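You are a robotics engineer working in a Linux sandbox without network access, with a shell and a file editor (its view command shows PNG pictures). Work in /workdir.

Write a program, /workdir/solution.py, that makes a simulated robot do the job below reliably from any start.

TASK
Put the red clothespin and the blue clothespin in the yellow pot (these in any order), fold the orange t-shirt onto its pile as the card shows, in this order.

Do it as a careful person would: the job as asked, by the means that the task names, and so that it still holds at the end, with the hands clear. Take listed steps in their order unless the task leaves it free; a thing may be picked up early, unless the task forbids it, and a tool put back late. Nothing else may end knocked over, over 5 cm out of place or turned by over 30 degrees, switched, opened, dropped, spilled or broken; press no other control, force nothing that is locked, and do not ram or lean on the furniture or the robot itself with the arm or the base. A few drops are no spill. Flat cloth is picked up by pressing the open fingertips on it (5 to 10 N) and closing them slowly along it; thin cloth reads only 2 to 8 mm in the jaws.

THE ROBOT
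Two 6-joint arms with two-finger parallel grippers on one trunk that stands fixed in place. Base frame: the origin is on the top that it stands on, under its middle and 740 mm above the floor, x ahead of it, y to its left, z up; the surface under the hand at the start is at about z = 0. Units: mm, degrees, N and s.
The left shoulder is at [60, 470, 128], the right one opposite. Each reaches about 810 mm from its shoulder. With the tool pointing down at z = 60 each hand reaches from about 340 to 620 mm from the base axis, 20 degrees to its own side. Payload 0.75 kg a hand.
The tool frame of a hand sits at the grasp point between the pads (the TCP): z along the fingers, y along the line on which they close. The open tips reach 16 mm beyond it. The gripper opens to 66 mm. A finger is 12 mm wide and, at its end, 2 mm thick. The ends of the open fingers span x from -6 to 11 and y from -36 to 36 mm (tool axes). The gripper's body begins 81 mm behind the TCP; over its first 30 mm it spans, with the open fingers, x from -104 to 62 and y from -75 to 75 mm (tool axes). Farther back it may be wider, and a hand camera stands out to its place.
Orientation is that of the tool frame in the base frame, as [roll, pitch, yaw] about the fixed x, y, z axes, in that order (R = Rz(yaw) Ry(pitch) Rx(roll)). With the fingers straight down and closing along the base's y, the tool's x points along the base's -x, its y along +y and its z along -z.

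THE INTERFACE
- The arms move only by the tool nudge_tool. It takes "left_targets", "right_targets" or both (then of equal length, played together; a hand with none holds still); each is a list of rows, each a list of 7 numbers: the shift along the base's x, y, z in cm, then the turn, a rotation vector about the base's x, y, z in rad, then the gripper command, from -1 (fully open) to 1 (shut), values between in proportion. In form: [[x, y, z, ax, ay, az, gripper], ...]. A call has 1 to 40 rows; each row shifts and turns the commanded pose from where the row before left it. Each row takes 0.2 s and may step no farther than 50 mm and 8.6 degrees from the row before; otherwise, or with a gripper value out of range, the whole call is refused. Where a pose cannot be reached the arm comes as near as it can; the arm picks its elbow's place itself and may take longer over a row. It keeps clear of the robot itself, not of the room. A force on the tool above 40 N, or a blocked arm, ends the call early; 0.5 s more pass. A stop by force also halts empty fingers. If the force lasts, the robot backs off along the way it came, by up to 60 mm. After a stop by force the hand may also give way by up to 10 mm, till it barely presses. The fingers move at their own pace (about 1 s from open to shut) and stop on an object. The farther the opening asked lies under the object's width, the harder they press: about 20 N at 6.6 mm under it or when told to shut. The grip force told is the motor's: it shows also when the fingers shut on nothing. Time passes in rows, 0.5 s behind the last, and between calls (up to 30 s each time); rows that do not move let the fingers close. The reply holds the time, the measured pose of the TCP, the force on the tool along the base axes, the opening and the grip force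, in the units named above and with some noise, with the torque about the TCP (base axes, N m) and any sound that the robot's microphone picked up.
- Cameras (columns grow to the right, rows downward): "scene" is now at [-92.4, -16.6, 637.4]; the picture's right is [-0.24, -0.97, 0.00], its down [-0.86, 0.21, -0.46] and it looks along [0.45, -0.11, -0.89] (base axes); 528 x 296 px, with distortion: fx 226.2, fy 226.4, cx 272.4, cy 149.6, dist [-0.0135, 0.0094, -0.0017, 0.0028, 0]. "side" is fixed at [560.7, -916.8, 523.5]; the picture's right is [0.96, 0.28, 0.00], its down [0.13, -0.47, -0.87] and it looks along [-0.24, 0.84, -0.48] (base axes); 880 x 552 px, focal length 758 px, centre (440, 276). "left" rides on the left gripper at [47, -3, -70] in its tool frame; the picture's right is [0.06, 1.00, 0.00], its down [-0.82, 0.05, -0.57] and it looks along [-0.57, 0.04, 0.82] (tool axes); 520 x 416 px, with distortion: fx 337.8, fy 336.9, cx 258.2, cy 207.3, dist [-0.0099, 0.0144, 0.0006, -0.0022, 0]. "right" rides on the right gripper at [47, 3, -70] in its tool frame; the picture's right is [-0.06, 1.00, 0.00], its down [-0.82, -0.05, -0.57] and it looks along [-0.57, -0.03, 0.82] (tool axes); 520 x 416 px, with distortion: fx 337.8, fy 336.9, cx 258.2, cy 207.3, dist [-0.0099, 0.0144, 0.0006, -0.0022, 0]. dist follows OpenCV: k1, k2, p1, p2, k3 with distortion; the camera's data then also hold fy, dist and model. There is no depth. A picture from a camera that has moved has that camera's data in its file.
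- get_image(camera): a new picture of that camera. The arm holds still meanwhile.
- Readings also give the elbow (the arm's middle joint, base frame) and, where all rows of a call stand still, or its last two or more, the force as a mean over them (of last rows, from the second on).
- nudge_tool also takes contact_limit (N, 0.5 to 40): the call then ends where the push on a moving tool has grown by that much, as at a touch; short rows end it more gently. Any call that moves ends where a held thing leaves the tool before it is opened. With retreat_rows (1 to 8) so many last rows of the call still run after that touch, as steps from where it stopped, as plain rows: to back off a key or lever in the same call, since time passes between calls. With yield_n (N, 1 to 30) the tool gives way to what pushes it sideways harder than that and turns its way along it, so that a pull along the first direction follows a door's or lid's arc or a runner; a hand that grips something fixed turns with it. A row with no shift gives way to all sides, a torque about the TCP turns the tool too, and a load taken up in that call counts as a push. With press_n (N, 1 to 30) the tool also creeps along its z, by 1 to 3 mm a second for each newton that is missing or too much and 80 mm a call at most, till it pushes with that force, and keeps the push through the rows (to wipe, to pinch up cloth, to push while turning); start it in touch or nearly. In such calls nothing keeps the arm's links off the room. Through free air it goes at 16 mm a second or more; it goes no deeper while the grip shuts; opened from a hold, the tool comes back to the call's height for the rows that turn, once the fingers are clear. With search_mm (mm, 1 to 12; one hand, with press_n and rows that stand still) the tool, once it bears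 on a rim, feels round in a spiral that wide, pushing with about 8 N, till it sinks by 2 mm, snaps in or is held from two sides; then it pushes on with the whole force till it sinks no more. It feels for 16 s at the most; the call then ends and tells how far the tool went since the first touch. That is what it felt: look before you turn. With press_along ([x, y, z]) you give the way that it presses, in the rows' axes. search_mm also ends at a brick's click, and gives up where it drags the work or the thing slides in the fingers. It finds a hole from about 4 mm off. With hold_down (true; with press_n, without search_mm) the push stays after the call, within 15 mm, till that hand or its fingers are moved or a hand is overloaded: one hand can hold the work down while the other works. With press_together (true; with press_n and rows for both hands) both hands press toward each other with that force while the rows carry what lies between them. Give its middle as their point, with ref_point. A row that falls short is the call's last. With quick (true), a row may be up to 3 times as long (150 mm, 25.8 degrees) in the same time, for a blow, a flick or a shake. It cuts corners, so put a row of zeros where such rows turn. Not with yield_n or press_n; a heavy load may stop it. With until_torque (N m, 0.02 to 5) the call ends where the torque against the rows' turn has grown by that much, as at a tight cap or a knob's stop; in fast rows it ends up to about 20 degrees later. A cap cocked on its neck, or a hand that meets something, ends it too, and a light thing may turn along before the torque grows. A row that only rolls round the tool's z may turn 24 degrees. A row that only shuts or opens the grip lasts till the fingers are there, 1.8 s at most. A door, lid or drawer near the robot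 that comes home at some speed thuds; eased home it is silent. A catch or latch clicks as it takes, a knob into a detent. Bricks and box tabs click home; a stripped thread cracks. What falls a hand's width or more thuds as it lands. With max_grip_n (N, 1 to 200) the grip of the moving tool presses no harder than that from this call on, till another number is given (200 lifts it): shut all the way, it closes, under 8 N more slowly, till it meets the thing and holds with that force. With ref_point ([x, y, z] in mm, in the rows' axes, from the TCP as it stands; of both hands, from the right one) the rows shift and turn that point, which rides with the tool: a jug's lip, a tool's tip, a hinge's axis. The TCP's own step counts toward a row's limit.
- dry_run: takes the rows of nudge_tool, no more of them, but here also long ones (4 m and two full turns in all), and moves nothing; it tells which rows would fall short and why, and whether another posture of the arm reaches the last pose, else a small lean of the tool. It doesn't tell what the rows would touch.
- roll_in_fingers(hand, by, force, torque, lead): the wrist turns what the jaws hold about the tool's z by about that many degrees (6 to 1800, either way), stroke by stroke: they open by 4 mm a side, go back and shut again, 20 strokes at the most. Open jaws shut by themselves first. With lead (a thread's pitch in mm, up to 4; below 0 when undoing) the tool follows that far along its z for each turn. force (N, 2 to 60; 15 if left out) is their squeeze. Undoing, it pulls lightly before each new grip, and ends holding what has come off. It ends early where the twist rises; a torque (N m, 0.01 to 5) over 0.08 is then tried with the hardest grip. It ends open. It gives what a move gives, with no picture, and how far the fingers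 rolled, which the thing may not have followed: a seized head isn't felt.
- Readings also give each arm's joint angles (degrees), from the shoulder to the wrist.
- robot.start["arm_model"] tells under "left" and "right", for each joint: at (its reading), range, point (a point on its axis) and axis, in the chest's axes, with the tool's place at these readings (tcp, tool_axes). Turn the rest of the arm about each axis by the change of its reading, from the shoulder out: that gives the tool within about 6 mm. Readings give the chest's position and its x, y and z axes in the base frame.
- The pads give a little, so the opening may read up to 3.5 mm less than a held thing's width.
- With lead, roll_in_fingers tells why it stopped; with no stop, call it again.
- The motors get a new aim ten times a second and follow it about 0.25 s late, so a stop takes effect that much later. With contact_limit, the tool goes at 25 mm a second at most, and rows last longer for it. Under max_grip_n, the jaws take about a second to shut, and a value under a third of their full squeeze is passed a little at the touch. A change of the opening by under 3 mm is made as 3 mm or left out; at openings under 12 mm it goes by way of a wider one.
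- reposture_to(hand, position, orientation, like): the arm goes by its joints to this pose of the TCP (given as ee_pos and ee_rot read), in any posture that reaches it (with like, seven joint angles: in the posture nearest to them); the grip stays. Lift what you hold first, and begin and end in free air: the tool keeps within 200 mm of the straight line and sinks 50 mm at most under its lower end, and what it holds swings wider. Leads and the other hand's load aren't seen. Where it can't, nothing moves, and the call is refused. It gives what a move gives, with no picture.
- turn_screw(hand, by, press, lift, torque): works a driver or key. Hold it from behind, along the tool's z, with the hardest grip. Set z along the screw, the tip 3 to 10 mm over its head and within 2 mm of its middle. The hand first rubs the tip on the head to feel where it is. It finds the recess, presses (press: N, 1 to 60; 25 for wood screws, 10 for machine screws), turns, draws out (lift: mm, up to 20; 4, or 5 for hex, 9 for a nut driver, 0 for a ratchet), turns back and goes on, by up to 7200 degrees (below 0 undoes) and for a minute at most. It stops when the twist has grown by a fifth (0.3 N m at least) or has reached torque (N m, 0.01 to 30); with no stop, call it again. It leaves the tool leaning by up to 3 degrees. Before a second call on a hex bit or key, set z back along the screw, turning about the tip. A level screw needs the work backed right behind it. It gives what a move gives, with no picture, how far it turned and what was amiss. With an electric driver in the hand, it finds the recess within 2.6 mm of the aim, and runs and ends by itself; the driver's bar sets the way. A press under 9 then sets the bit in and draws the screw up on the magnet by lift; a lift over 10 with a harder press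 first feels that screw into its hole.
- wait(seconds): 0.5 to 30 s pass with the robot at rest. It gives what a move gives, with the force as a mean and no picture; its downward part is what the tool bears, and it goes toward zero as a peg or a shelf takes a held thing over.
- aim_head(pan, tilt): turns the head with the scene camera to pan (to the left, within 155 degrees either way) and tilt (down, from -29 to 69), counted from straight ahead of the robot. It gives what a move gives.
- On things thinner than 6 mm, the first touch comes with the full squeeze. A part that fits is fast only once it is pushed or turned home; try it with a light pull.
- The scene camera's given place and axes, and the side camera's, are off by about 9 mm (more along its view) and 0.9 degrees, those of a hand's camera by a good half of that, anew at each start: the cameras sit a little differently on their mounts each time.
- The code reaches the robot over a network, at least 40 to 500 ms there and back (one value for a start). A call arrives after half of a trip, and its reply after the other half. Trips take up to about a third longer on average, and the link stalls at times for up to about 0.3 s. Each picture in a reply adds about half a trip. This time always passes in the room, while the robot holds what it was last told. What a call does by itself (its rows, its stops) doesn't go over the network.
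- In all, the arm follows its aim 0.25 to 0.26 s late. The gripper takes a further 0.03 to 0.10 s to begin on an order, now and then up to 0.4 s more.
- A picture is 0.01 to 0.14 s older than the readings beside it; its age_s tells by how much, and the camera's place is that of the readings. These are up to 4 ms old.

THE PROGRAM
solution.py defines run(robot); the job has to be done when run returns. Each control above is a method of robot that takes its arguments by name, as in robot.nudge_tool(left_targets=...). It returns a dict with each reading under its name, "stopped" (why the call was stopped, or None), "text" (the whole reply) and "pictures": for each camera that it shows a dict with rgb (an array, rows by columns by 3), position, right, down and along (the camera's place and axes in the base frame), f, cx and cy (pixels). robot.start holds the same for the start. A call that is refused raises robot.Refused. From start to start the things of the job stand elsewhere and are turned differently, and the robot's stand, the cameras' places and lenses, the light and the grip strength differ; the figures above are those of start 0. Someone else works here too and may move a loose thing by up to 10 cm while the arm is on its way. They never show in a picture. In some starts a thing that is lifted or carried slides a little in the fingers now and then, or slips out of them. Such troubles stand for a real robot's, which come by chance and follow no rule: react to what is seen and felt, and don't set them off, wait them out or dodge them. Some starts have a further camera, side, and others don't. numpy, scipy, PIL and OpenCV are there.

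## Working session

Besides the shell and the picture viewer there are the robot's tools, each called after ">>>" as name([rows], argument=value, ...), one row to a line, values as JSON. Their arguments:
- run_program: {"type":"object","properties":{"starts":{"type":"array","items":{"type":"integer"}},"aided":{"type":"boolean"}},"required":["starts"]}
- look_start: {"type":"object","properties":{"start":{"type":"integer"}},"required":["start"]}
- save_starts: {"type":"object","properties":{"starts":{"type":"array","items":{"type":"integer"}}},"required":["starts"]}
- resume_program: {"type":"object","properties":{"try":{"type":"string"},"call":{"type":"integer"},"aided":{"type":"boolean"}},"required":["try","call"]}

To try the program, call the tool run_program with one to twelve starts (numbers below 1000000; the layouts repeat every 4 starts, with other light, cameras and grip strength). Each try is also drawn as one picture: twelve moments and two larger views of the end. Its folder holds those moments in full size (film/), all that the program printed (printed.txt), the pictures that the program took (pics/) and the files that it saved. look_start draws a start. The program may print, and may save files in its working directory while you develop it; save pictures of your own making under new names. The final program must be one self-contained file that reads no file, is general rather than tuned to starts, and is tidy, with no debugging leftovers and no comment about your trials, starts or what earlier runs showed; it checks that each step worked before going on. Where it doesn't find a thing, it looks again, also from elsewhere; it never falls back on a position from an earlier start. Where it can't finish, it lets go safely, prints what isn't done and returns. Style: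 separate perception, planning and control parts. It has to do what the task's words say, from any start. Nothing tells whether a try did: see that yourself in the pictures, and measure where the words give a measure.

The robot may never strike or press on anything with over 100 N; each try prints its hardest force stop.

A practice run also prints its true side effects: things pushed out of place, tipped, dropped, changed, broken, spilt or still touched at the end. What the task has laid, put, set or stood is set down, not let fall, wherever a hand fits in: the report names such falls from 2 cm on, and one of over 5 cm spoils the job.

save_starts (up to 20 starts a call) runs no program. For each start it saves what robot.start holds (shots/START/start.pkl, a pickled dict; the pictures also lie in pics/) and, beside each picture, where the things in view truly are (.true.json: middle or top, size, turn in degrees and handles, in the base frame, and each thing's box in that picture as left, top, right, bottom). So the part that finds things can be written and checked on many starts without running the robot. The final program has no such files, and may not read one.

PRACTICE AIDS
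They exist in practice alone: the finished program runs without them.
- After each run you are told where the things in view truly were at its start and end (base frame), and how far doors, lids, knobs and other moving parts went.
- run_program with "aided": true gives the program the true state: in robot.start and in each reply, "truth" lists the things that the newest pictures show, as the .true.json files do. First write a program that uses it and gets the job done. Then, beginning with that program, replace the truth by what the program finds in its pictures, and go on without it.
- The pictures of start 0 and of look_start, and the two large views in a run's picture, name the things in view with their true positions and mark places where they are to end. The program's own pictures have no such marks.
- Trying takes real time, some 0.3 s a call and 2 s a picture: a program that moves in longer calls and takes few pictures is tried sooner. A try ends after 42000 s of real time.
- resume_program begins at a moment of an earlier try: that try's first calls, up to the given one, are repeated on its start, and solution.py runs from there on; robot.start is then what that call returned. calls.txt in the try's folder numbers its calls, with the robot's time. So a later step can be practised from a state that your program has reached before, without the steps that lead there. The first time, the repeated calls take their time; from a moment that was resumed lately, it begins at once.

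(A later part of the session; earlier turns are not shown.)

```bash
cd /workdir; cat p/3planning.py p/4control.py
```

```text
# ================================================================ planning: the arms' reach

HANDS = ('left', 'right')
SIDE = {'left': 1., 'right': -1.}
OTHER = {'left': 'right', 'right': 'left'}
SHOULDER = {hand: np.array([60., 470. * SIDE[hand], 128.]) for hand in HANDS}
UPPER_ARM, FOREARM, HAND = 306., 300., 216.
TIP = 16.           # the fingertips lie this far beyond the TCP
OPENING = 66.
ROLL_RANGE = 166.
UPRIGHT = np.zeros(2)

Pose = namedtuple('Pose', 'at turn gap', defaults=(None,) * 3)      # at: the point between the fingertips
Grasp = namedtuple('Grasp', 'at yaw gap lean height', defaults=(UPRIGHT, 18.))


def leaned(turn, lean):
    """Swings the fingertips toward a level vector, by as many degrees as it is long."""
    return spun(point(-turned(lean), 0) * math.pi / 180) @ turn


def orient(yaw, lean=UPRIGHT):
    """Fingers down, closing across the heading yaw; then leaned."""
    return leaned(spun(UP * math.radians(yaw)) @ np.diag([-1., 1., -1.]), lean)


def outward(hand, at):
    return unit(at[:2] - SHOULDER[hand][:2])


def joints(hand, at, turn):
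    """Elbow-up joint angles: base, shoulder, elbow, forearm roll, wrist pitch, tool roll."""
    wrist = at - HAND * turn[:, 2] - SHOULDER[hand]
    span = norm(wrist)
    if not 150 < span < UPPER_ARM + FOREARM - 4:
        return None
    line = math.atan2(math.hypot(*wrist[:2]), wrist[2])
    upper = line - math.acos((UPPER_ARM ** 2 + span ** 2 - FOREARM ** 2) / (2 * UPPER_ARM * span))
    fore = line + math.acos((FOREARM ** 2 + span ** 2 - UPPER_ARM ** 2) / (2 * FOREARM * span))
    base = heading(wrist)
    ahead = compass(base)
    forearm = np.array([point(ahead * math.cos(fore), -math.sin(fore)), point(turned(ahead), 0),
                        point(ahead * math.sin(fore), math.cos(fore))])
    tool = forearm @ turn
    shoulder = math.degrees(upper) - 11.3
    return np.array([base, shoulder, math.degrees(fore) - shoulder, heading((tool[0, 2], -tool[1, 2])),
                     math.degrees(math.acos(min(1., max(-1., tool[2, 2])))), heading((-tool[2, 0], -tool[2, 1]))])


def slack(hand, at, turn):
    """Degrees left before a joint's end, a straight elbow or a straight wrist."""
    angles = joints(hand, at, turn)
    if angles is None:
        return -90.
    _, shoulder, elbow, roll, pitch, _ = angles
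    return min(70 - shoulder, shoulder + 100, elbow - 34, 170 - elbow, 160 - abs(roll), pitch - 14, 125 - pitch)


def tool_roll(hand, pose):
    angles = joints(hand, pose.at, pose.turn)
    return 0. if angles is None else angles[5]


def unwound(hand, before, pose):
    """The pose, rolled back as far as it would wind the wrist past its end."""
    start = tool_roll(hand, before)
    roll = start + wrap(tool_roll(hand, pose) - start)
    excess = roll - np.clip(roll, -ROLL_RANGE, ROLL_RANGE)
    return pose._replace(turn=pose.turn @ spun(UP * math.radians(excess)))


def reaching(hand, at, turn, way=None):
    """The turn, leaned along a way no farther than the arm needs to get there."""
    way = outward(hand, at) if way is None else way
    best, most = turn, slack(hand, at, turn)
    for degrees in [*range(2, 110, 2), *range(-2, -40, -2)]:
        if most > 5:
            break
        tried = leaned(turn, way * degrees)
        left = slack(hand, at, tried)
        if left > most + .5:
            best, most = tried, left
    return best


def stance(hand, xy, z, yaw, lean=UPRIGHT, gap=None):
    """A pose within reach; what lean the reach asks for keeps both fingertips level, if it can."""
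    at = point(xy, z)
    share = compass(yaw) @ outward(hand, at)
    turn = reaching(hand, at, orient(yaw, lean), compass(yaw) * np.sign(share) if abs(share) > .7 else None)
    return Pose(at, turn if slack(hand, at, turn) > 5 else reaching(hand, at, orient(yaw, lean)), gap)


def parked(hand):
    """Out of the head camera's sight of the top's middle, pot and pile."""
    return Pose(np.array([200., 400. * SIDE[hand], 285.]), orient(-40 * SIDE[hand]), OPENING)


def yaw_for(hand, at, closing):
    """The yaw at which the jaws close along a direction, with the wrist least rolled."""
    ahead = heading(outward(hand, at))
    return ahead + wrap(heading(closing) + 90 - ahead, 180)


def grasp_along(hand, at, closing, gap, **more):
    return Grasp(at, yaw_for(hand, at, closing), gap, **more)


def can_pinch(hand, at, edge, reach=660.):
    return 175 < norm(at - SHOULDER[hand][:2]) < reach and at[0] < edge - 12 and norm(at) > 95


# ================================================================ planning: spreading the shirt

HEM_HAND, COLLAR_HAND = 'left', 'right'
DIAGONAL = 465.     # between the grasps on a hem corner and on the opposite sleeve
SURE_FIT = 480.

# How the shirt is held by two hands: their distance, how far it hangs down from them, the y of the
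# hem hand, and for each hand the x at which it lets go and how much higher it goes than the other.
Drape = namedtuple('Drape', 'span depth hem_y ends lifts')


def free_lane(pot, pile):
    """The y range that pot and pile leave free."""
    return -300. if pot is None else pot.corners()[:, 1].max(), pile.corners()[:, 1].min() - 10


def heap_grasp(mask, edge, pile):
    """A hand and a place well inside the cloth, as near to the top's middle as may be."""
    depth = cv2.distanceTransform(mask.astype(np.uint8), cv2.DIST_L2, 5) * CELL
    merit = np.minimum(depth, 60) - .15 * np.linalg.norm(GRID - (280, -40), axis=-1)
    merit[~mask | (GRID[..., 0] > edge - 25) | (np.linalg.norm(GRID, axis=-1) < 100)] = -1e3
    at = GRID[np.unravel_index(merit.argmax(), merit.shape)]
    hand = COLLAR_HAND if can_pinch(COLLAR_HAND, at, edge, 620) else HEM_HAND
    return hand, Grasp(at, heading(outward(hand, at)), OPENING, height=40. + PILE_HEIGHT * (pile.beyond(at) < 30))


def tip_grasp(hand, tip, inward):
    """One finger beyond the tip and one on the cloth, or one on either side where that keeps them level."""
    far = norm(tip - SHOULDER[hand][:2]) > 575
    if far and abs(inward @ outward(hand, tip)) > .7:
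        return grasp_along(hand, tip + inward * 22, turned(inward), 50.)
    return grasp_along(hand, tip + inward * 12, inward, 50.)


def hang_pose(hand, z=540.):
    xy = np.array([385., -35. * SIDE[hand]])
    return stance(hand, xy, z, heading(outward(hand, xy)))


def trail_way(hand, length):
    """Lays the hanging shirt down so that its lowest tip ends alone, where the other hand reaches it."""
    top, xy = np.clip(length + 15, 220, 540), np.array([140., 150. * SIDE[hand]])
    yaw = heading(outward(hand, xy))
    return [hang_pose(hand, top), stance(hand, xy, max(top - 250, 60), yaw)]


def sleeve_seen(fit, side):
    return fit.score > SURE_FIT and min(fit.seen[part, side] for part in ('cuff', 'sleeve')) > .6


def sleeve_grasp(frame, side):
    """On the sleeve's upper edge, a little beyond the shoulder seam."""
    at = frame.place(182 * side, 350)
    far = norm(at - SHOULDER[COLLAR_HAND][:2]) > 575
    return grasp_along(COLLAR_HAND, at, frame.way(*((.55 * side, .84) if far else (.94 * side, .34))), 44.)


def hem_grasp(mask, fit, side):
    """On the hem corner that belongs to a side, whether it lies flat or is drawn out to a tip."""
    frame = fit.frame
    if min(fit.seen[part, side] for part in ('hem', 'side')) > .85:
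        return grasp_along(HEM_HAND, frame.place(143 * side, 16), frame.across, 44.)
    corner, out = frame.place(156 * side, 0), frame.way(.7 * side, -.7)
    tip, inward = tip_of(mask, lambda points: points @ out - 1e3 * (np.linalg.norm(points - corner, axis=1) > 110))
    return tip_grasp(HEM_HAND, tip, inward) if norm(tip - corner) < 110 else None


def side_grasps(mask, fit, edge):
    """A hem corner and the sleeve of the same side, if the hands that are to hold them reach them."""
    for side in sorted((1, -1), key=lambda side: -side * fit.frame.across[0]):
        hem = hem_grasp(mask, fit, side) if sleeve_seen(fit, side) else None
        if hem:
            grasps = {HEM_HAND: hem, COLLAR_HAND: sleeve_grasp(fit.frame, side)}
            line = grasps[COLLAR_HAND].at - hem.at
            if (280 < norm(line) < 400 and abs(wrap(heading(line) + 90)) < 75
                    and all(can_pinch(hand, grasp.at, edge) for hand, grasp in grasps.items())):
                return grasps
    return None


def known_grasp(mask, fit, edge):
    """A sleeve for the collar hand or a hem corner for the hem hand; the shirt then hangs by a diagonal."""
    for side in (1, -1):
        grasp = sleeve_grasp(fit.frame, side)
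        if sleeve_seen(fit, side) and can_pinch(COLLAR_HAND, grasp.at, edge):
            return COLLAR_HAND, grasp
    for side in (1, -1):
        if fit.score > SURE_FIT and min(fit.seen[part, side] for part in ('hem', 'side')) > .85:
            grasp = hem_grasp(mask, fit, side)
            if can_pinch(HEM_HAND, grasp.at, edge):
                return HEM_HAND, grasp
    return None


def diagonal_drape(length, lane):
    span = min(DIAGONAL, length)
    hem_y = min(max(span / 2, lane[0] + 35 + span), lane[1] - 20)
    return Drape(span, 320., hem_y, dict.fromkeys(HANDS, 135.), dict.fromkeys(HANDS, 0.))


def side_drape(grasps, lane):
    span = np.clip(norm(grasps[HEM_HAND].at - grasps[COLLAR_HAND].at) + 10, 342, 356)
    hem_y = min(max(200., lane[0] + 12 + SHIRT_LENGTH), lane[1] - 15) - 14
    return Drape(span, 405., hem_y, {HEM_HAND: 94., COLLAR_HAND: 68.}, {HEM_HAND: 0., COLLAR_HAND: 50.})


def drape_ways(hands, yaws, drape, edge):
    """Hangs the shirt beyond the top's edge, then draws it back over the edge, which smooths it."""
    held = {hand: at[:2] for hand, at in hands.items()}
    line = held[COLLAR_HAND] - held[HEM_HAND]
    start = (held[COLLAR_HAND] + held[HEM_HAND]) / 2
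    start_span = min(norm(line), drape.span)
    middle_y = drape.hem_y - drape.span / 2
    low = .53 * drape.depth
    raising, laying = {}, {}
    for hand in HANDS:
        half, lift, yaw = SIDE[hand] / 2, drape.lifts[hand], yaws[hand]
        square = yaw + wrap(-90 - heading(line))
        y, end = middle_y + half * drape.span, drape.ends[hand]
        between = (start + (edge - 110, middle_y)) / 2 + compass(heading(-line) + (square - yaw) * .7) * half * start_span
        raising[hand] = [stance(hand, held[hand], max(hands[hand][2], 60), yaw),
                         stance(hand, between, .55 * drape.depth, yaw + (square - yaw) * .7),
                         stance(hand, (edge - 60, middle_y + half * (drape.span - 10)), drape.depth + lift / 2, square),
                         stance(hand, (edge + 45, y), drape.depth + lift / 2, square)]
        laying[hand] = [stance(hand, (edge + 50, y), low + lift, square),
                        stance(hand, (edge - 60 - .6 * lift, y), .46 * low + .9 * lift, square),
                        stance(hand, (edge - 200 - .8 * lift, y), 44 + .4 * lift, square),
                        stance(hand, (end, y - half * 8), 16, square)]
    return raising, laying


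def lies_flat(mask, fit):
    """Spread out with the hem on the hem hand's side; only the near sleeve may lie on the body."""
    parts = [('hem', 1), ('hem', -1), ('side', 1), ('shoulder', 1), ('shoulder', -1)]
    if abs(wrap(heading(fit.frame.up) + 90)) > 16 or not sleeve_seen(fit, 1) or min(map(fit.seen.get, parts)) < .65:
        return False
    rows = [edges_at(mask, fit.frame, v) for v in (25, 120, 220, 320)]
    return all(row and -190 < row[0] < -132 for row in rows)


# ================================================================ planning: folding

HEM_HALF, CHEST_HALF = 83., 92.     # half widths of the folded shirt; the hem, which ends beneath, is the narrower
FOLDED = Box(np.zeros(2), AHEAD, 226., 184.)

Fold = namedtuple('Fold', 'grasps ends lean end_height')


def near_fold(mask, frame):
    """The near side goes in; its sleeve, which lies on the body, is drawn along."""
    hem, top = edges_at(mask, frame, 25)[0] + 14, edges_at(mask, frame, 320)[0]
    grasps = {HEM_HAND: grasp_along(HEM_HAND, frame.place(hem, 18), frame.across, 44.),
              COLLAR_HAND: grasp_along(COLLAR_HAND, frame.place(top + 48, 320), frame.across, 36.)}
    ends = {HEM_HAND: frame.place(-2 * (HEM_HALF + 2) - hem, 18),
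            COLLAR_HAND: frame.place(-2 * (CHEST_HALF + 10) - (top - 48), 320)}
    return Fold(grasps, ends, 30., 16.)


def far_fold(frame):
    grasps = {HEM_HAND: grasp_along(HEM_HAND, frame.place(142, 18), frame.across, 44.),
              COLLAR_HAND: grasp_along(COLLAR_HAND, frame.place(184, 349), frame.across, 44.)}
    ends = {HEM_HAND: frame.place(2 * (HEM_HALF + 2) - 142, 18),
            COLLAR_HAND: frame.place(2 * (CHEST_HALF + 6) - 184, 345)}
    return Fold(grasps, ends, 30., 18.)


def hem_fold(mask, frame):
    """Each hand takes one folded edge by the hem, with all its layers."""
    near, far = edges_at(mask, frame, 25)
    grasps, ends = {}, {}
    for hand, edge, out in ((HEM_HAND, near, -1), (COLLAR_HAND, far, 1)):
        grasps[hand] = grasp_along(hand, frame.place(edge - 12 * out, 22), frame.across, 50.,
                                   lean=-8 * out * frame.across, height=22.)
        ends[hand] = frame.place(out * ((far - near) / 2 - 9), 305)
    return Fold(grasps, ends, 0., 34.)


def fold_ways(fold, held):
    """Half an ellipse from each grasp to its end, the hand leaning back from what it lays down."""
    ways = {}
    for hand, grasp in fold.grasps.items():
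        travel = fold.ends[hand] - held[hand]
        ways[hand] = [stance(hand, held[hand] + travel * (1 - math.cos(math.pi * part)) / 2,
                             10 + (fold.end_height - 10) * part + .39 * norm(travel) * math.sin(math.pi * part),
                             grasp.yaw, grasp.lean - unit(travel) * fold.lean * part)
                      for part in np.arange(1, 7) / 6]
    return ways


def misfit(mask, box, wanted):
    """By how much a patch's box differs from a size, and how far the patch sticks out of its box."""
    return (max(abs(box.length - wanted.length), abs(box.width - wanted.width)),
            float(box.beyond(rim_of(mask)[0]).max()))


# ================================================================ planning: onto the pile

PILE_DOCK = np.array([295., 162.])
CARRY_HALF = 62.    # half the distance between the hands on the folded end
CARRY_LEAN = 20.

Push = namedtuple('Push', 'hand touch inward travel')


def carry_pair(middle, z, yaw, lean=UPRIGHT):
    """Both hands side by side, leaned apart so that their bodies clear each other."""
    return {hand: stance(hand, middle + SIDE[hand] * CARRY_HALF * compass(yaw), z, yaw,
                         lean - SIDE[hand] * CARRY_LEAN * compass(yaw)) for hand in HANDS}


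def packet_grasps(packet):
    """The folded end, with one finger of each hand scooping under it. The packet's axis points to the collar."""
    middle, across = packet.middle - packet.axis * (packet.length / 2 - 9), turned(packet.axis)
    return {hand: Grasp(middle + SIDE[hand] * CARRY_HALF * across, heading(across), 54.,
                        20 * packet.axis - SIDE[hand] * (CARRY_LEAN - 2) * across, 34.) for hand in HANDS}


def packet_ways(packet, pile):
    """Lifts the folded end, turns the chest to the robot and draws the shirt over the pile's near edge."""
    start, yaw = packet.middle - packet.axis * (packet.length / 2 - 9), heading(turned(packet.axis))
    top, last_yaw = packet.length + 27, heading(turned(pile.axis))
    lifted, before = start + 60 * packet.axis, pile.middle - 176 * pile.axis
    raising = [carry_pair(start + 25 * packet.axis, 90, yaw), carry_pair(lifted, 190, yaw), carry_pair(lifted, top, yaw)]
    raising += [carry_pair(lifted + (before - lifted) * part, top, yaw + (last_yaw - yaw) * part)
                for part in (.25, .5, .75, 1)]
    laying = [carry_pair(pile.middle + along * pile.axis, PILE_HEIGHT + z, last_yaw, -lean * pile.axis)
              for along, z, lean in ((-151, top - 40, 0), (-91, 140, 10), (4, 80, 25), (packet.length / 2 - 19, 22, 40))]
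    return [{hand: [pair[hand] for pair in pairs] for hand in HANDS} for pairs in (raising, laying)]


def pile_push(pile, goal):
    """The push on a long side that slides the pile toward a goal, as far as one hand gets it."""
    sideways = turned(pile.axis) @ (goal - pile.middle)
    inward = turned(pile.axis) * math.copysign(1, sideways)
    way = inward + pile.axis * np.clip(pile.axis @ (goal - pile.middle) / abs(sideways), -.3, .3)
    touch = pile.middle - way * (pile.width / 2 + 4)
    if sideways > 0 and touch[1] < 130:
        return Push('right', touch, inward, way * min(sideways, (170 - touch[1]) / way[1]))
    return Push('left', touch, inward, way * abs(sideways))


# ================================================================ control

ROW_TIME = .2
EMPTY = .6          # shut fingers that read less than this hold nothing


class Trouble(Exception):
    """A step that did not work."""


class Arms:
    """Both arms and the head; keeps track of the commanded poses."""

    def __init__(self, robot):
        self.robot = robot
        self.reading = robot.start
        self.aim = {hand: Pose(self.at(hand), self.turn(hand), OPENING) for hand in HANDS}

    def turn(self, hand):
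        return Rotation.from_euler('xyz', self.reading[hand + '_ee_rot'], degrees=True).as_matrix()

    def at(self, hand):
        return np.array(self.reading[hand + '_ee_pos'], float) + TIP * self.turn(hand)[:, 2]

    def gap(self, hand):
        return self.reading[hand + '_finger_gap']

    def holds(self, hand):
        return self.aim[hand].gap == 0 and self.gap(hand) > EMPTY

    def call(self, name, **arguments):
        try:
            reply = getattr(self.robot, name)(**arguments)
        except self.robot.Refused as refusal:
            raise Trouble(f'{name} was refused: {refusal}')
        if 'left_ee_pos' in reply:
            self.reading = reply
        return reply

    def picture(self, camera):
        return self.call('get_image', camera=camera)['pictures'][camera]

    @staticmethod
    def leg(starts, goals, speed, spin):
        """The poses, one row apart, by which the hands reach their goals together."""
        def between(start, goal, part):
            return Pose(start.at + (goal.at - start.at) * part,
                        spun(twist_between(start.turn, goal.turn) * part) @ start.turn, goal.gap)

        def rows(olds, news):
            most = 1e-3
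            for hand in goals:
                old, new = olds[hand], news[hand]
                step = new.at - old.at - TIP * (new.turn - old.turn)[:, 2]
                most = max(most, norm(step) / speed, math.degrees(norm(twist_between(old.turn, new.turn))) / spin)
            return most / ROW_TIME

        fine = 3 * math.ceil(rows(starts, goals))
        path = [starts]
        for part in np.arange(1, fine + 1) / fine:
            poses = {hand: between(starts[hand], goals[hand], part) for hand in goals}
            path.append({hand: unwound(hand, path[-1][hand], pose._replace(turn=reaching(hand, pose.at, pose.turn)))
                         for hand, pose in poses.items()})
        spent = np.cumsum([0] + [rows(old, new) for old, new in zip(path, path[1:])])
        count = math.ceil(spent[-1])
        places = np.interp(np.arange(1, count + 1) / count, spent / spent[-1], range(fine + 1))
        return [{hand: between(path[index][hand], path[index + 1][hand], place - index) for hand in goals}
                for place, index in zip(places, np.minimum(places.astype(int), fine - 1))]

    def move(self, ways, speed=240., spin=42., **options):
        """Moves through lists of poses, in which a None keeps that value; raises if it is cut short."""
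        if speed > 240 or spin > 42:
            options['quick'] = True
        poses = [{hand: self.aim[hand] for hand in ways}]
        for index in range(max(map(len, ways.values()))):
            goals = {hand: Pose(*(old if new is None else new for old, new in
                                  zip(poses[-1][hand], way[index] if index < len(way) else Pose())))
                     for hand, way in ways.items()}
            poses += self.leg(poses[-1], goals, speed, spin)
        for first in range(1, len(poses), 40):
            self.play(poses[first:first + 40], options)

    def play(self, poses, options):
        targets = {}
        for hand in poses[0]:
            track = [self.aim[hand]] + [pose[hand] for pose in poses]
            targets[hand + '_targets'] = [
                [*((new.at - old.at - TIP * (new.turn - old.turn)[:, 2]) / 10).tolist(),
                 *twist_between(old.turn, new.turn).tolist(), float(np.clip(1 - 2 * new.gap / OPENING, -1, 1))]
                for old, new in zip(track, track[1:])]
        reply = self.call('nudge_tool', **targets, **options)
        fault = reply['stopped'] or ('a pose was out of reach' if 'out of reach' in reply['text'] else None)
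        for hand, pose in poses[-1].items():
            self.aim[hand] = Pose(self.at(hand), self.turn(hand), pose.gap) if fault or 'press_n' in options else pose
        if fault:
            raise Trouble(fault)

    def settle(self, goals, within=3.):
        """Takes out what the soft joints leave between the fingertips and their goals."""
        misses = {hand: goal - self.at(hand) for hand, goal in goals.items()}
        ways = {hand: [Pose(self.aim[hand].at + np.clip(miss, -25, 25))]
                for hand, miss in misses.items() if np.abs(miss).max() > within}
        if ways:
            self.move(ways)

    def park(self, hands=HANDS):
        """Opens the fingers, rises clear of the top's things and goes out of sight."""
        ways = {}
        for hand in hands:
            at = self.aim[hand].at
            pulled_in = 60 if norm(at - SHOULDER[hand]) > 560 else 0
            ways[hand] = [Pose(point(at[:2] - pulled_in * outward(hand, at), max(at[2], 140))), parked(hand)]
        self.move(ways, speed=300, spin=70)

    def pinch(self, grasps):
        """Presses the open fingertips on cloth and shuts them; tries again where they come up empty."""
        press = {'press_n': 7., 'press_along': [0, 0, -1]}
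        for attempt in range(3):
            self.move({hand: [stance(hand, grasp.at, z, grasp.yaw, grasp.lean, grasp.gap)
                              for z in (grasp.height + (40 if attempt else 110), grasp.height + 30, grasp.height)]
                       for hand, grasp in grasps.items()}, spin=60)
            self.settle({hand: point(grasp.at, grasp.height) for hand, grasp in grasps.items()})
            self.move({hand: [Pose()] * 5 for hand in grasps}, **press)
            self.move({hand: [Pose(gap=0)] for hand in grasps}, **press)
            grasps = {hand: grasp._replace(gap=min(grasp.gap + 10, OPENING))
                      for hand, grasp in grasps.items() if not self.holds(hand)}
            if not grasps:
                return
            press['press_n'] += 1.5
        raise Trouble('the fingers found no cloth')

    def grab(self, hand, grasp):
        """Takes the upper folds of a heap, or pinches the cloth where it lies too low for that."""
        self.move({hand: [stance(hand, grasp.at, grasp.height + z, grasp.yaw, gap=grasp.gap) for z in (130, 0)]
                         + [Pose(gap=0)]}, spin=60)
        if not self.holds(hand):
            self.pinch({hand: grasp._replace(gap=44., height=grasp.height - 14)})

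    def carry(self, ways, **options):
        self.move(ways, **options)
        if not all(map(self.holds, ways)):
            raise Trouble('what was held slipped out')

    def let_go(self, hands, gap=30., aside=np.zeros(3)):
        """Opens a little, draws the fingers out from the cloth and parks."""
        self.move({hand: [Pose(gap=gap), Pose(self.aim[hand].at + aside),
                          Pose(self.aim[hand].at + aside + 25 * UP - 70 * self.aim[hand].turn[:, 2])] for hand in hands})
        self.park(hands)

    def set_down(self, y):
        """Lays what the hands still hold on the top, around a y."""
        holding = [hand for hand in HANDS if self.holds(hand)]
        idle = [hand for hand in HANDS if hand not in holding]
        if idle:
            self.move({hand: [Pose(gap=OPENING)] for hand in idle})
            self.park(idle)
        if holding:
            ways = {}
            for hand in holding:
                xy = np.array([220., y + (90. if len(holding) == 2 else 30.) * SIDE[hand]])
                yaw = heading(outward(hand, xy))
                ways[hand] = [Pose(self.aim[hand].at + 60 * UP), stance(hand, xy, 130, yaw), stance(hand, xy, 40, yaw)]
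            self.move(ways, speed=180)
            self.let_go(holding)

    def push(self, hand, touch, inward, travel):
        """Slides a thing along the top with the open fingers' ends, leaned so that they meet it low down."""
        yaw, lean, z = yaw_for(hand, touch, turned(inward)), 32 * inward, 9.
        start = touch - 30 * inward
        self.move({hand: [stance(hand, start, height, yaw, lean, OPENING) for height in (140, z + 15)]}, spin=60)
        self.settle({hand: point(start, z)})
        z += self.aim[hand].at[2] - self.at(hand)[2]
        self.move({hand: [stance(hand, touch + travel * part, z, yaw, lean) for part in (0, .5, 1)]}, speed=100)
        self.move({hand: [stance(hand, touch + travel - back * inward, height, yaw, lean)
                          for back, height in ((25, z + 8), (40, 150))]})
        self.park([hand])
```

```bash
cd /workdir; cat p/5task.py p/dev.py; cat l2.sh tmp/l1.py mkp.sh ed.py
```

```text
# ================================================================ the job

class Job:
    """Looks, has the steps planned and done, and checks each of them."""

    def __init__(self, robot):
        self.arms = Arms(robot)
        self.camera = ()
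        self.edge = None
        self.pile = None
        self.pile_home = None   # set while the pile is away from it

    # ---------------------------------------------------------------- looking

    def look(self):
        return Scene(View(self.arms.picture('scene'), *self.camera), self.edge)

    def find(self, what, finder):
        """A scene and what the finder sees in it; if need be the head is turned for another look."""
        for pan, tilt in ((None, None), (0, 60), (-25, 55), (25, 55)):
            if pan is not None:
                self.arms.call('aim_head', pan=pan, tilt=tilt)
            scene = self.look()
            found = finder(scene)
            if pan:
                self.arms.call('aim_head', pan=0, tilt=60)
            if found is not None:
                return scene, found
        raise Trouble(f'{what} is not in sight')

    def shirt(self, *heights):
        return self.find('the t-shirt', lambda scene: scene.shirt(*heights))

    def calibrate(self):
        """Shows the head camera the fingertips at some places, to learn how it sits on its mount."""
        arms = self.arms
        arms.call('aim_head', pan=0, tilt=60)
        arms.move({hand: [Pose(point(arms.at(hand)[:2] - 60 * outward(hand, arms.at(hand)), max(arms.at(hand)[2], 200))),
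                          parked(hand)] for hand in HANDS}, spin=60)
        picture = arms.picture('scene')
        view = View(picture)
        heap = Scene(view).shirt(70)
        tips, pixels = [], []
        for x, y in ((170, 320), (130, 190), (255, 215), (385, 185)):
            spots = {hand: np.array([x, y * SIDE[hand]]) for hand in HANDS}
            spots = {hand: spot for hand, spot in spots.items()
                     if heap is None or np.linalg.norm(GRID[heap] - spot, axis=1).min() > 40}
            if not spots:
                continue
            aways = {hand: unit(spot - view.eye[:2]) for hand, spot in spots.items()}
            arms.move({hand: [stance(hand, spot, z, heading(aways[hand]), -22 * aways[hand], 0.) for z in (140, 72)]
                       for hand, spot in spots.items()}, speed=300, spin=70)
            shown = View(arms.picture('scene'))
            for hand in spots:
                pixel = find_fingertips(shown, arms.at(hand), arms.turn(hand))
                if pixel is not None:
                    tips.append(arms.at(hand))
                    pixels.append(pixel)
            arms.move({hand: [Pose(arms.aim[hand].at + 70 * UP)] for hand in spots}, speed=300)
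        arms.park()
        if len(tips) < 3:
            raise Trouble('the fingertips were not seen')
        self.camera = fit_camera(picture, np.array(tips), np.array(pixels))
        self.edge = self.look().edge

    # ---------------------------------------------------------------- the clothespins

    def pick_pin(self, hand, colour, pin):
        """Returns the yaw and the height at which the pin was gripped."""
        arms = self.arms
        for _ in range(3):
            yaw = yaw_for(hand, pin.middle, turned(pin.axis))
            arms.move({hand: [stance(hand, pin.middle - 22 * compass(yaw), z, yaw, gap=46.) for z in (116, 46)]}, spin=60)
            seen = Scene(View(arms.picture(hand)), self.edge).pin(colour, 13)
            if seen is None:
                raise Trouble(f'the {colour} clothespin is no longer there')
            pin, before = seen, pin
            if norm(pin.middle - before.middle) < 30:
                break
        yaw = yaw_for(hand, pin.middle, turned(pin.axis))
        arms.move({hand: [stance(hand, pin.middle - (arms.at(hand) - arms.aim[hand].at)[:2], 32, yaw)]})
        arms.settle({hand: point(pin.middle, 30)}, 2)
        arms.move({hand: [Pose(arms.aim[hand].at - 25 * UP)]}, speed=100)
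        arms.settle({hand: point(pin.middle, 5)})
        arms.move({hand: [Pose(gap=0)]}, max_grip_n=14)
        if not 7 < arms.gap(hand) < 26:
            arms.move({hand: [Pose(gap=46.)]})
            raise Trouble(f'the {colour} clothespin was missed')
        return yaw, arms.at(hand)[2]

    def put_pin(self, colour, aside):
        arms = self.arms
        scene, pot = self.find('the pot', Scene.pot)
        inside = pot.beyond(GRID) < 4
        if scene.pin(colour, within=~inside) is None and self.pin_in_pot(colour, pot):
            return
        _, pin = self.find(f'the {colour} clothespin', lambda scene: scene.pin(colour, within=~inside))
        hand = min(HANDS, key=lambda hand: max(norm(at - SHOULDER[hand][:2]) for at in (pin.middle, pot.middle)))
        yaw, height = self.pick_pin(hand, colour, pin)
        arms.carry({hand: [Pose(arms.aim[hand].at + 58 * UP)]}, speed=160)
        for _ in range(3):
            along = pot.facing(compass(yaw)).axis
            spot = pot.middle + aside * turned(along)
            arms.carry({hand: [stance(hand, spot, 66, heading(along))]}, speed=160)
            pot, before = self.look().pot() or pot, pot
            if norm(pot.middle - before.middle) < 15:
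                break
        arms.settle({hand: point(spot, 62)}, 2)
        arms.carry({hand: [Pose(arms.aim[hand].at + (height + 12 - arms.at(hand)[2]) * UP)]}, speed=100)
        arms.settle({hand: point(spot, height + 6)}, 2)
        arms.move({hand: [Pose(gap=arms.gap(hand) + 9), Pose(arms.aim[hand].at + 80 * UP)]}, max_grip_n=200)
        arms.park([hand])
        if not self.pin_in_pot(colour, self.find('the pot', Scene.pot)[1]):
            raise Trouble(f'the {colour} clothespin is not seen in the pot')

    def pin_in_pot(self, colour, pot):
        """Looks into the pot from above with a hand's camera."""
        hand = min(HANDS, key=lambda hand: norm(pot.middle - SHOULDER[hand][:2]))
        way = unit(pot.middle)
        self.arms.move({hand: [stance(hand, pot.middle - 10 * way, 150, heading(way), -20 * way)]}, spin=60)
        scene = Scene(View(self.arms.picture(hand)), self.edge)
        self.arms.park([hand])
        return area(scene.footprint(colour, 14) & ((scene.pot() or pot).beyond(GRID) < 4)) > 400

    # ---------------------------------------------------------------- spreading the shirt

    def hang(self, hand):
        """Lifts the shirt by what a hand holds and trails it down again. Returns how far it hung down."""
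        arms = self.arms
        arms.carry({hand: [Pose(arms.aim[hand].at + 130 * UP)]})
        if arms.holds(OTHER[hand]):
            arms.let_go([OTHER[hand]], 50.)
        arms.carry({hand: [hang_pose(hand)]}, spin=50)
        length = self.look().hanging_length(arms.at(hand))
        arms.carry({hand: trail_way(hand, length)}, speed=220, spin=50)
        return length

    def drape(self, grasps, drape):
        """Lays the shirt out from both hands, which hold it at these grasps."""
        arms = self.arms
        raising, laying = drape_ways({hand: arms.at(hand) for hand in HANDS},
                                     {hand: grasp.yaw for hand, grasp in grasps.items()}, drape, self.edge)
        arms.carry(raising, speed=220)
        arms.carry(laying, speed=190)
        arms.let_go(HANDS)

    def unfold(self, hand, at_corner, lane):
        """Takes the lowest tip, hand after hand, until the shirt is held by a diagonal, and lays it out."""
        arms = self.arms
        for turn in range(6):
            length = self.hang(hand)
            held, other = arms.at(hand)[:2], OTHER[hand]
            tip, inward = tip_of(self.shirt(4)[1], lambda points: points @ unit(hang_pose(hand).at[:2] - held))
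            if not can_pinch(other, tip, self.edge, 700) or norm(tip - held) < 140:
                raise Trouble('the lowest tip lies out of reach')
            grasps = {hand: Grasp(held, heading(outward(hand, held)), 0.), other: tip_grasp(other, tip, inward)}
            arms.pinch({other: grasps[other]})
            if (at_corner or turn > 0) and length > 420 - 15 * turn:
                return self.drape(grasps, diagonal_drape(length + 20, lane))
            hand = other
        raise Trouble('the t-shirt does not come loose')

    def spread(self):
        """Brings the shirt flat and face down, with the near sleeve on the body."""
        laid_by_side = False
        for _ in range(9):
            scene, mask = self.shirt(4)
            fit, lane = fit_shirt(mask), free_lane(scene.pot(), self.pile)
            if laid_by_side and lies_flat(mask, fit) and not scene.shows_print(fit.frame):
                return mask, fit.frame
            grasps, known = side_grasps(mask, fit, self.edge), known_grasp(mask, fit, self.edge)
            laid_by_side = grasps is not None
            if grasps:
                self.arms.pinch(grasps)
                self.drape(grasps, side_drape(grasps, lane))
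            elif known:
                self.arms.pinch(dict([known]))
                self.unfold(known[0], True, lane)
            else:
                hand, grasp = heap_grasp(mask, self.edge, self.pile)
                self.arms.grab(hand, grasp)
                self.unfold(hand, False, lane)
        raise Trouble('the t-shirt does not come to lie flat')

    # ---------------------------------------------------------------- folding

    def fold(self, fold):
        arms = self.arms
        arms.pinch(fold.grasps)
        arms.carry(fold_ways(fold, {hand: arms.at(hand)[:2] for hand in HANDS}), speed=140)
        arms.settle({hand: point(end, fold.end_height) for hand, end in fold.ends.items()}, 4)
        way = unit(fold.ends[HEM_HAND] - fold.grasps[HEM_HAND].at)
        arms.let_go(HANDS, 16., point(18 * way, 14))

    def check_edges(self, mask, frame, sides, what):
        for v, half in ((40, HEM_HALF), (200, (HEM_HALF + CHEST_HALF) / 2), (330, CHEST_HALF)):
            row = edges_at(mask, frame, v)
            if row is None or any(abs(row[side > 0] - side * half) > 25 for side in sides):
                raise Trouble(f'{what} did not fold in')

    def fold_up(self):
        """Spreads and folds the shirt; returns its box, whose axis points to the collar."""
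        mask, frame = self.spread()
        self.fold(near_fold(mask, frame))
        self.check_edges(self.shirt(2, 10)[1], frame, [-1], 'the near side')
        self.fold(far_fold(frame))
        mask = self.shirt(2, 10)[1]
        self.check_edges(mask, frame, [-1, 1], 'the far side')
        self.fold(hem_fold(mask, frame))
        mask = self.shirt(4, 16)[1]
        packet = box_of(mask).facing(frame.up)
        if max(misfit(mask, packet, FOLDED)) > 40:
            raise Trouble('the hem did not fold up squarely')
        return packet

    # ---------------------------------------------------------------- the pile

    def track_pile(self):
        """Takes the pile's place from a picture, unless cloth that hangs over it hides its outline."""
        scene = self.look()
        for box in (scene.pile(), scene.stack(self.pile)):
            if box and max(abs(box.length - self.pile.length), abs(box.width - self.pile.width)) < 30:
                self.pile = self.pile._replace(middle=box.middle, axis=box.axis)
                return

    def slide_pile(self, goal, within):
        for _ in range(5):
            self.track_pile()
            if abs(turned(self.pile.axis) @ (goal - self.pile.middle)) < within:
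                return
            push = pile_push(self.pile, goal)
            self.arms.push(*push)
            self.pile = self.pile._replace(middle=self.pile.middle + push.travel)
        raise Trouble('the pile does not slide')

    def lay_on_pile(self, packet):
        arms = self.arms
        self.pile = self.find('the pile', Scene.pile)[1]
        self.pile_home = self.pile.middle
        clear = packet.corners()[:, 1].max() + 55 + self.pile.width / 2
        self.slide_pile(np.array([PILE_DOCK[0], max(PILE_DOCK[1], clear)]), 22)
        pile = self.pile
        packet = box_of(self.shirt(4, 16)[1]).facing(packet.axis)
        arms.pinch(packet_grasps(packet))
        raising, laying = packet_ways(packet, pile)
        arms.carry(raising, speed=170)
        arms.carry(laying, speed=130)
        arms.let_go(HANDS, 30., point(30 * pile.axis, 8))
        mask = self.shirt(PILE_HEIGHT + 4, PILE_HEIGHT + 16)[1]
        return mask, pile

    def put_pile_back(self):
        if self.pile_home is not None:
            self.slide_pile(self.pile_home, 18)
            self.pile_home = None

    def do_shirt(self):
        self.pile = self.pile or self.find('the pile', Scene.pile)[1]
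        self.lay_on_pile(self.fold_up())

    # ---------------------------------------------------------------- all of it

    def insist(self, step, tries):
        """Tells whether a step worked within so many tries; after each that fails, the hands let go."""
        for _ in range(tries):
            try:
                step()
                return True
            except Trouble as trouble:
                print('trouble:', trouble)
                self.recover()
        return False

    def recover(self):
        for _ in range(3):
            try:
                self.arms.set_down(0. if self.pile_home is None else -90.)
                return self.put_pile_back()
            except Trouble as trouble:
                print('trouble:', trouble)

    def do(self):
        """Returns what is left undone."""
        self.insist(self.calibrate, 2)
        undone = [f'the {colour} clothespin is not in the pot' for colour, aside in (('blue', 16), ('red', -16))
                  if not self.insist(lambda: self.put_pin(colour, aside), 4)]
        if not self.insist(self.do_shirt, 6):
            undone.append('the t-shirt is not folded on its pile')
        if not self.insist(self.put_pile_back, 2):
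            undone.append('the pile is not back in its place')
        return undone


def run(robot):
    undone = Job(robot).do()
    print('Not done: ' + '; '.join(undone) if undone else 'Done.')


# ---- development logging
import time as _time, pickle as _pickle, functools as _ft
_T0=_time.time(); _N=[0]; TRUTH={}; LIMIT=[10500]; LOCAL=[False]; _A=[None]
class Stop(Exception): pass
def fmt(x):
    if isinstance(x,np.ndarray): return 'mask%d'%area(x) if x.dtype==bool else str(np.round(x).astype(int).tolist()).replace(' ','')
    if isinstance(x,Fit): return 'fit %d o%s up%d %s'%(x.score,fmt(x.frame.origin),heading(x.frame.up),''.join(p[:2]+'+-'[k<0] for (p,k),v in sorted(x.seen.items()) if v>.6))
    if isinstance(x,Box): return 'box(%s %d %dx%d)'%(fmt(x.middle),heading(x.axis),x.length,x.width)
    if isinstance(x,Grasp): return 'G(%s y%d g%d)'%(fmt(x.at),x.yaw,x.gap)
    if isinstance(x,dict): return '{'+' '.join('%s:%s'%(k[0],fmt(v)) for k,v in x.items())+'}'
    if isinstance(x,(tuple,list)): return '('+' '.join(map(fmt,x))+')'
    if isinstance(x,(float,np.floating)): return '%.0f'%x
    return str(x)[:40]
def log(*a):
    with open('log.txt','a') as f: print('#%d t%.0f r%d'%(_N[0],_A[0].reading['time_s'],(_time.time()-_T0)/60),*[x if isinstance(x,str) else fmt(x) for x in a],file=f)
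_call=Arms.call
def _logged(self,name,**kw):
    _A[0]=self; LOCAL[0]=hasattr(self.robot,'setbox')
    if _time.time()-_T0>LIMIT[0]: raise Stop
    r=_call(self,name,**kw); _N[0]+=1
    with open('calls.pkl','ab') as f: _pickle.dump((_N[0],_time.time()-_T0,name,kw,{k:v for k,v in r.items() if k!='pictures'},{h:tuple(p) for h,p in self.aim.items()}),f)
    for t in r.get('truth') or []: TRUTH[t['name']]=t
    if r.get('stopped') or 'out of reach' in r['text']: log('  !!',str(r.get('stopped')),str([(k[:5],v) for k,v in r.items() if 'reach' in k]),hands())
    return r
Arms.call=_logged
def hands():
    a=_A[0]; return ' | '.join('%s %s e%s g%.1f'%(h[0],fmt(a.at(h)),fmt(a.at(h)-a.aim[h].at+1e-9),a.gap(h)) for h in HANDS if norm(a.at(h)-parked(h).at)>40)
def snap(*cams):
    a=_A[0]
    if LOCAL[0]: return
    for c in cams:
        if c!='side' or 'side' in a.robot.start['pictures']: a.picture(c)
def truth():
    t=TRUTH.get('orange t-shirt')
    return '' if not t else 'T%s open %.2f top %d'%(fmt(np.array(t['own_corners']+[t['neck']])[:,:2]),t['lies_open'],t['top_z'])
def watch(owner,name,after=None,before=None):
    old=getattr(owner,name) if owner else globals()[name]
    def new(*a,**k):
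        if before: before(*a,**k)
        r=old(*a,**k)
        if after: after(r,*a,**k)
        return r
    setattr(owner,name,new) if owner else globals().__setitem__(name,new)
watch(None,'fit_shirt',lambda r,m:log(r,m,truth()))
watch(None,'lies_flat',lambda r,m,f:log('flat',r,[edges_at(m,f.frame,v) for v in (25,120,220,320)]))
watch(Scene,'shows_print',lambda r,*a:log('print',r))
watch(None,'fit_camera',lambda r,p,t,q:log('camera',r[0],len(t),'res %.1f'%np.abs(View(p,*r).pixels(t)-q).mean()))
watch(Scene,'hanging_length',lambda r,*a:log('hang',r,hands(),truth()))
watch(Arms,'pinch',lambda r,a,g:(log('pinched',hands()),snap(*g)),lambda a,g:log('pinch',g))
watch(Arms,'push',lambda r,a,*p:log('push',p))
watch(Arms,'let_go',None,lambda a,h,*r:(log('let go',hands()),snap('side') if len(h)>1 else 0))
watch(Job,'track_pile',lambda r,j:log('pile',j.pile,[np.array(TRUTH[n]['centre'][:2]+[TRUTH[n]['yaw']-90]) for n in TRUTH if 'folded' in n]))
watch(Job,'check_edges',None,lambda j,m,f,s,w:log(w,[edges_at(m,f,v) for v in (25,120,220,290,330,370)],truth()))
watch(None,'misfit',lambda r,m,b,w:log('misfit',b,r,truth()))
watch(Job,'pick_pin',lambda r,j,h,c,p:log('pin',c,p,r,hands()))
watch(Job,'pin_in_pot',lambda r,j,c,p:log('in pot',c,r,p,[np.array(TRUTH[n]['centre']) for n in ('pot',c+' clothespin') if n in TRUTH]))
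watch(Job,'recover',None,lambda j:log('RECOVER',hands()))
watch(Job,'lay_on_pile',lambda r,j,p:(misfit(r[0],box_of(r[0]).facing(r[1].axis),r[1]),log('on pile',r[1],'beyond %.0f'%r[1].beyond(rim_of(r[0])[0]).max()),snap('side')))
def print(*a,_p=print,**k):
    if 'file' in k: return _p(*a,**k)
    log('>>',*a)
_put=Job.put_pin
Job.put_pin=lambda j,*a: None if LOCAL[0] else _put(j,*a)
_run=run
def run(robot):
    try: _run(robot)
    except Stop: log('TIME')
#!/bin/bash
# l2.sh kind seedA seedB : two local runs side by side
cd /workdir; (timeout 560 ./py tmp/l1.py $1 $2 > tmp/o$2.txt 2>&1) & timeout 560 ./py tmp/l1.py $1 $3 > tmp/o$3.txt 2>&1; wait; tail -4 tmp/o$2.txt tmp/o$3.txt | cut -c1-600
import sys; sys.path.insert(0,'/workdir')
import loc,pickle
for seed in map(int,sys.argv[2:]):
    st='heap' if sys.argv[1]=='h' else (236,-10,-90,False)
    r=loc.play(seed,path='/workdir/solution.py',aided=True,state=st,cloth=dict(c=11,h=1.5,mu=.8,mut=.8,seam=1)); r.movie(f'/workdir/tmp/m{seed}.png',n=48,cols=8,size=(250,220),f=330)
#!/bin/bash
# mkp.sh [extra files]: builds solution.py from p/
cd /workdir; cat p/[1-5]*.py "$@" > ${OUT:-solution.py}
def sub(f,*pairs):
    s=open(f).read()
    for a,b in pairs:
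        assert s.count(a)==1,(f,s.count(a),a); s=s.replace(a,b)
    open(f,'w').write(s)
def between(f,a,b,new):
    s=open(f).read(); i=s.index(a); j=s.index(b,i); open(f,'w').write(s[:i]+new+s[j:])
```

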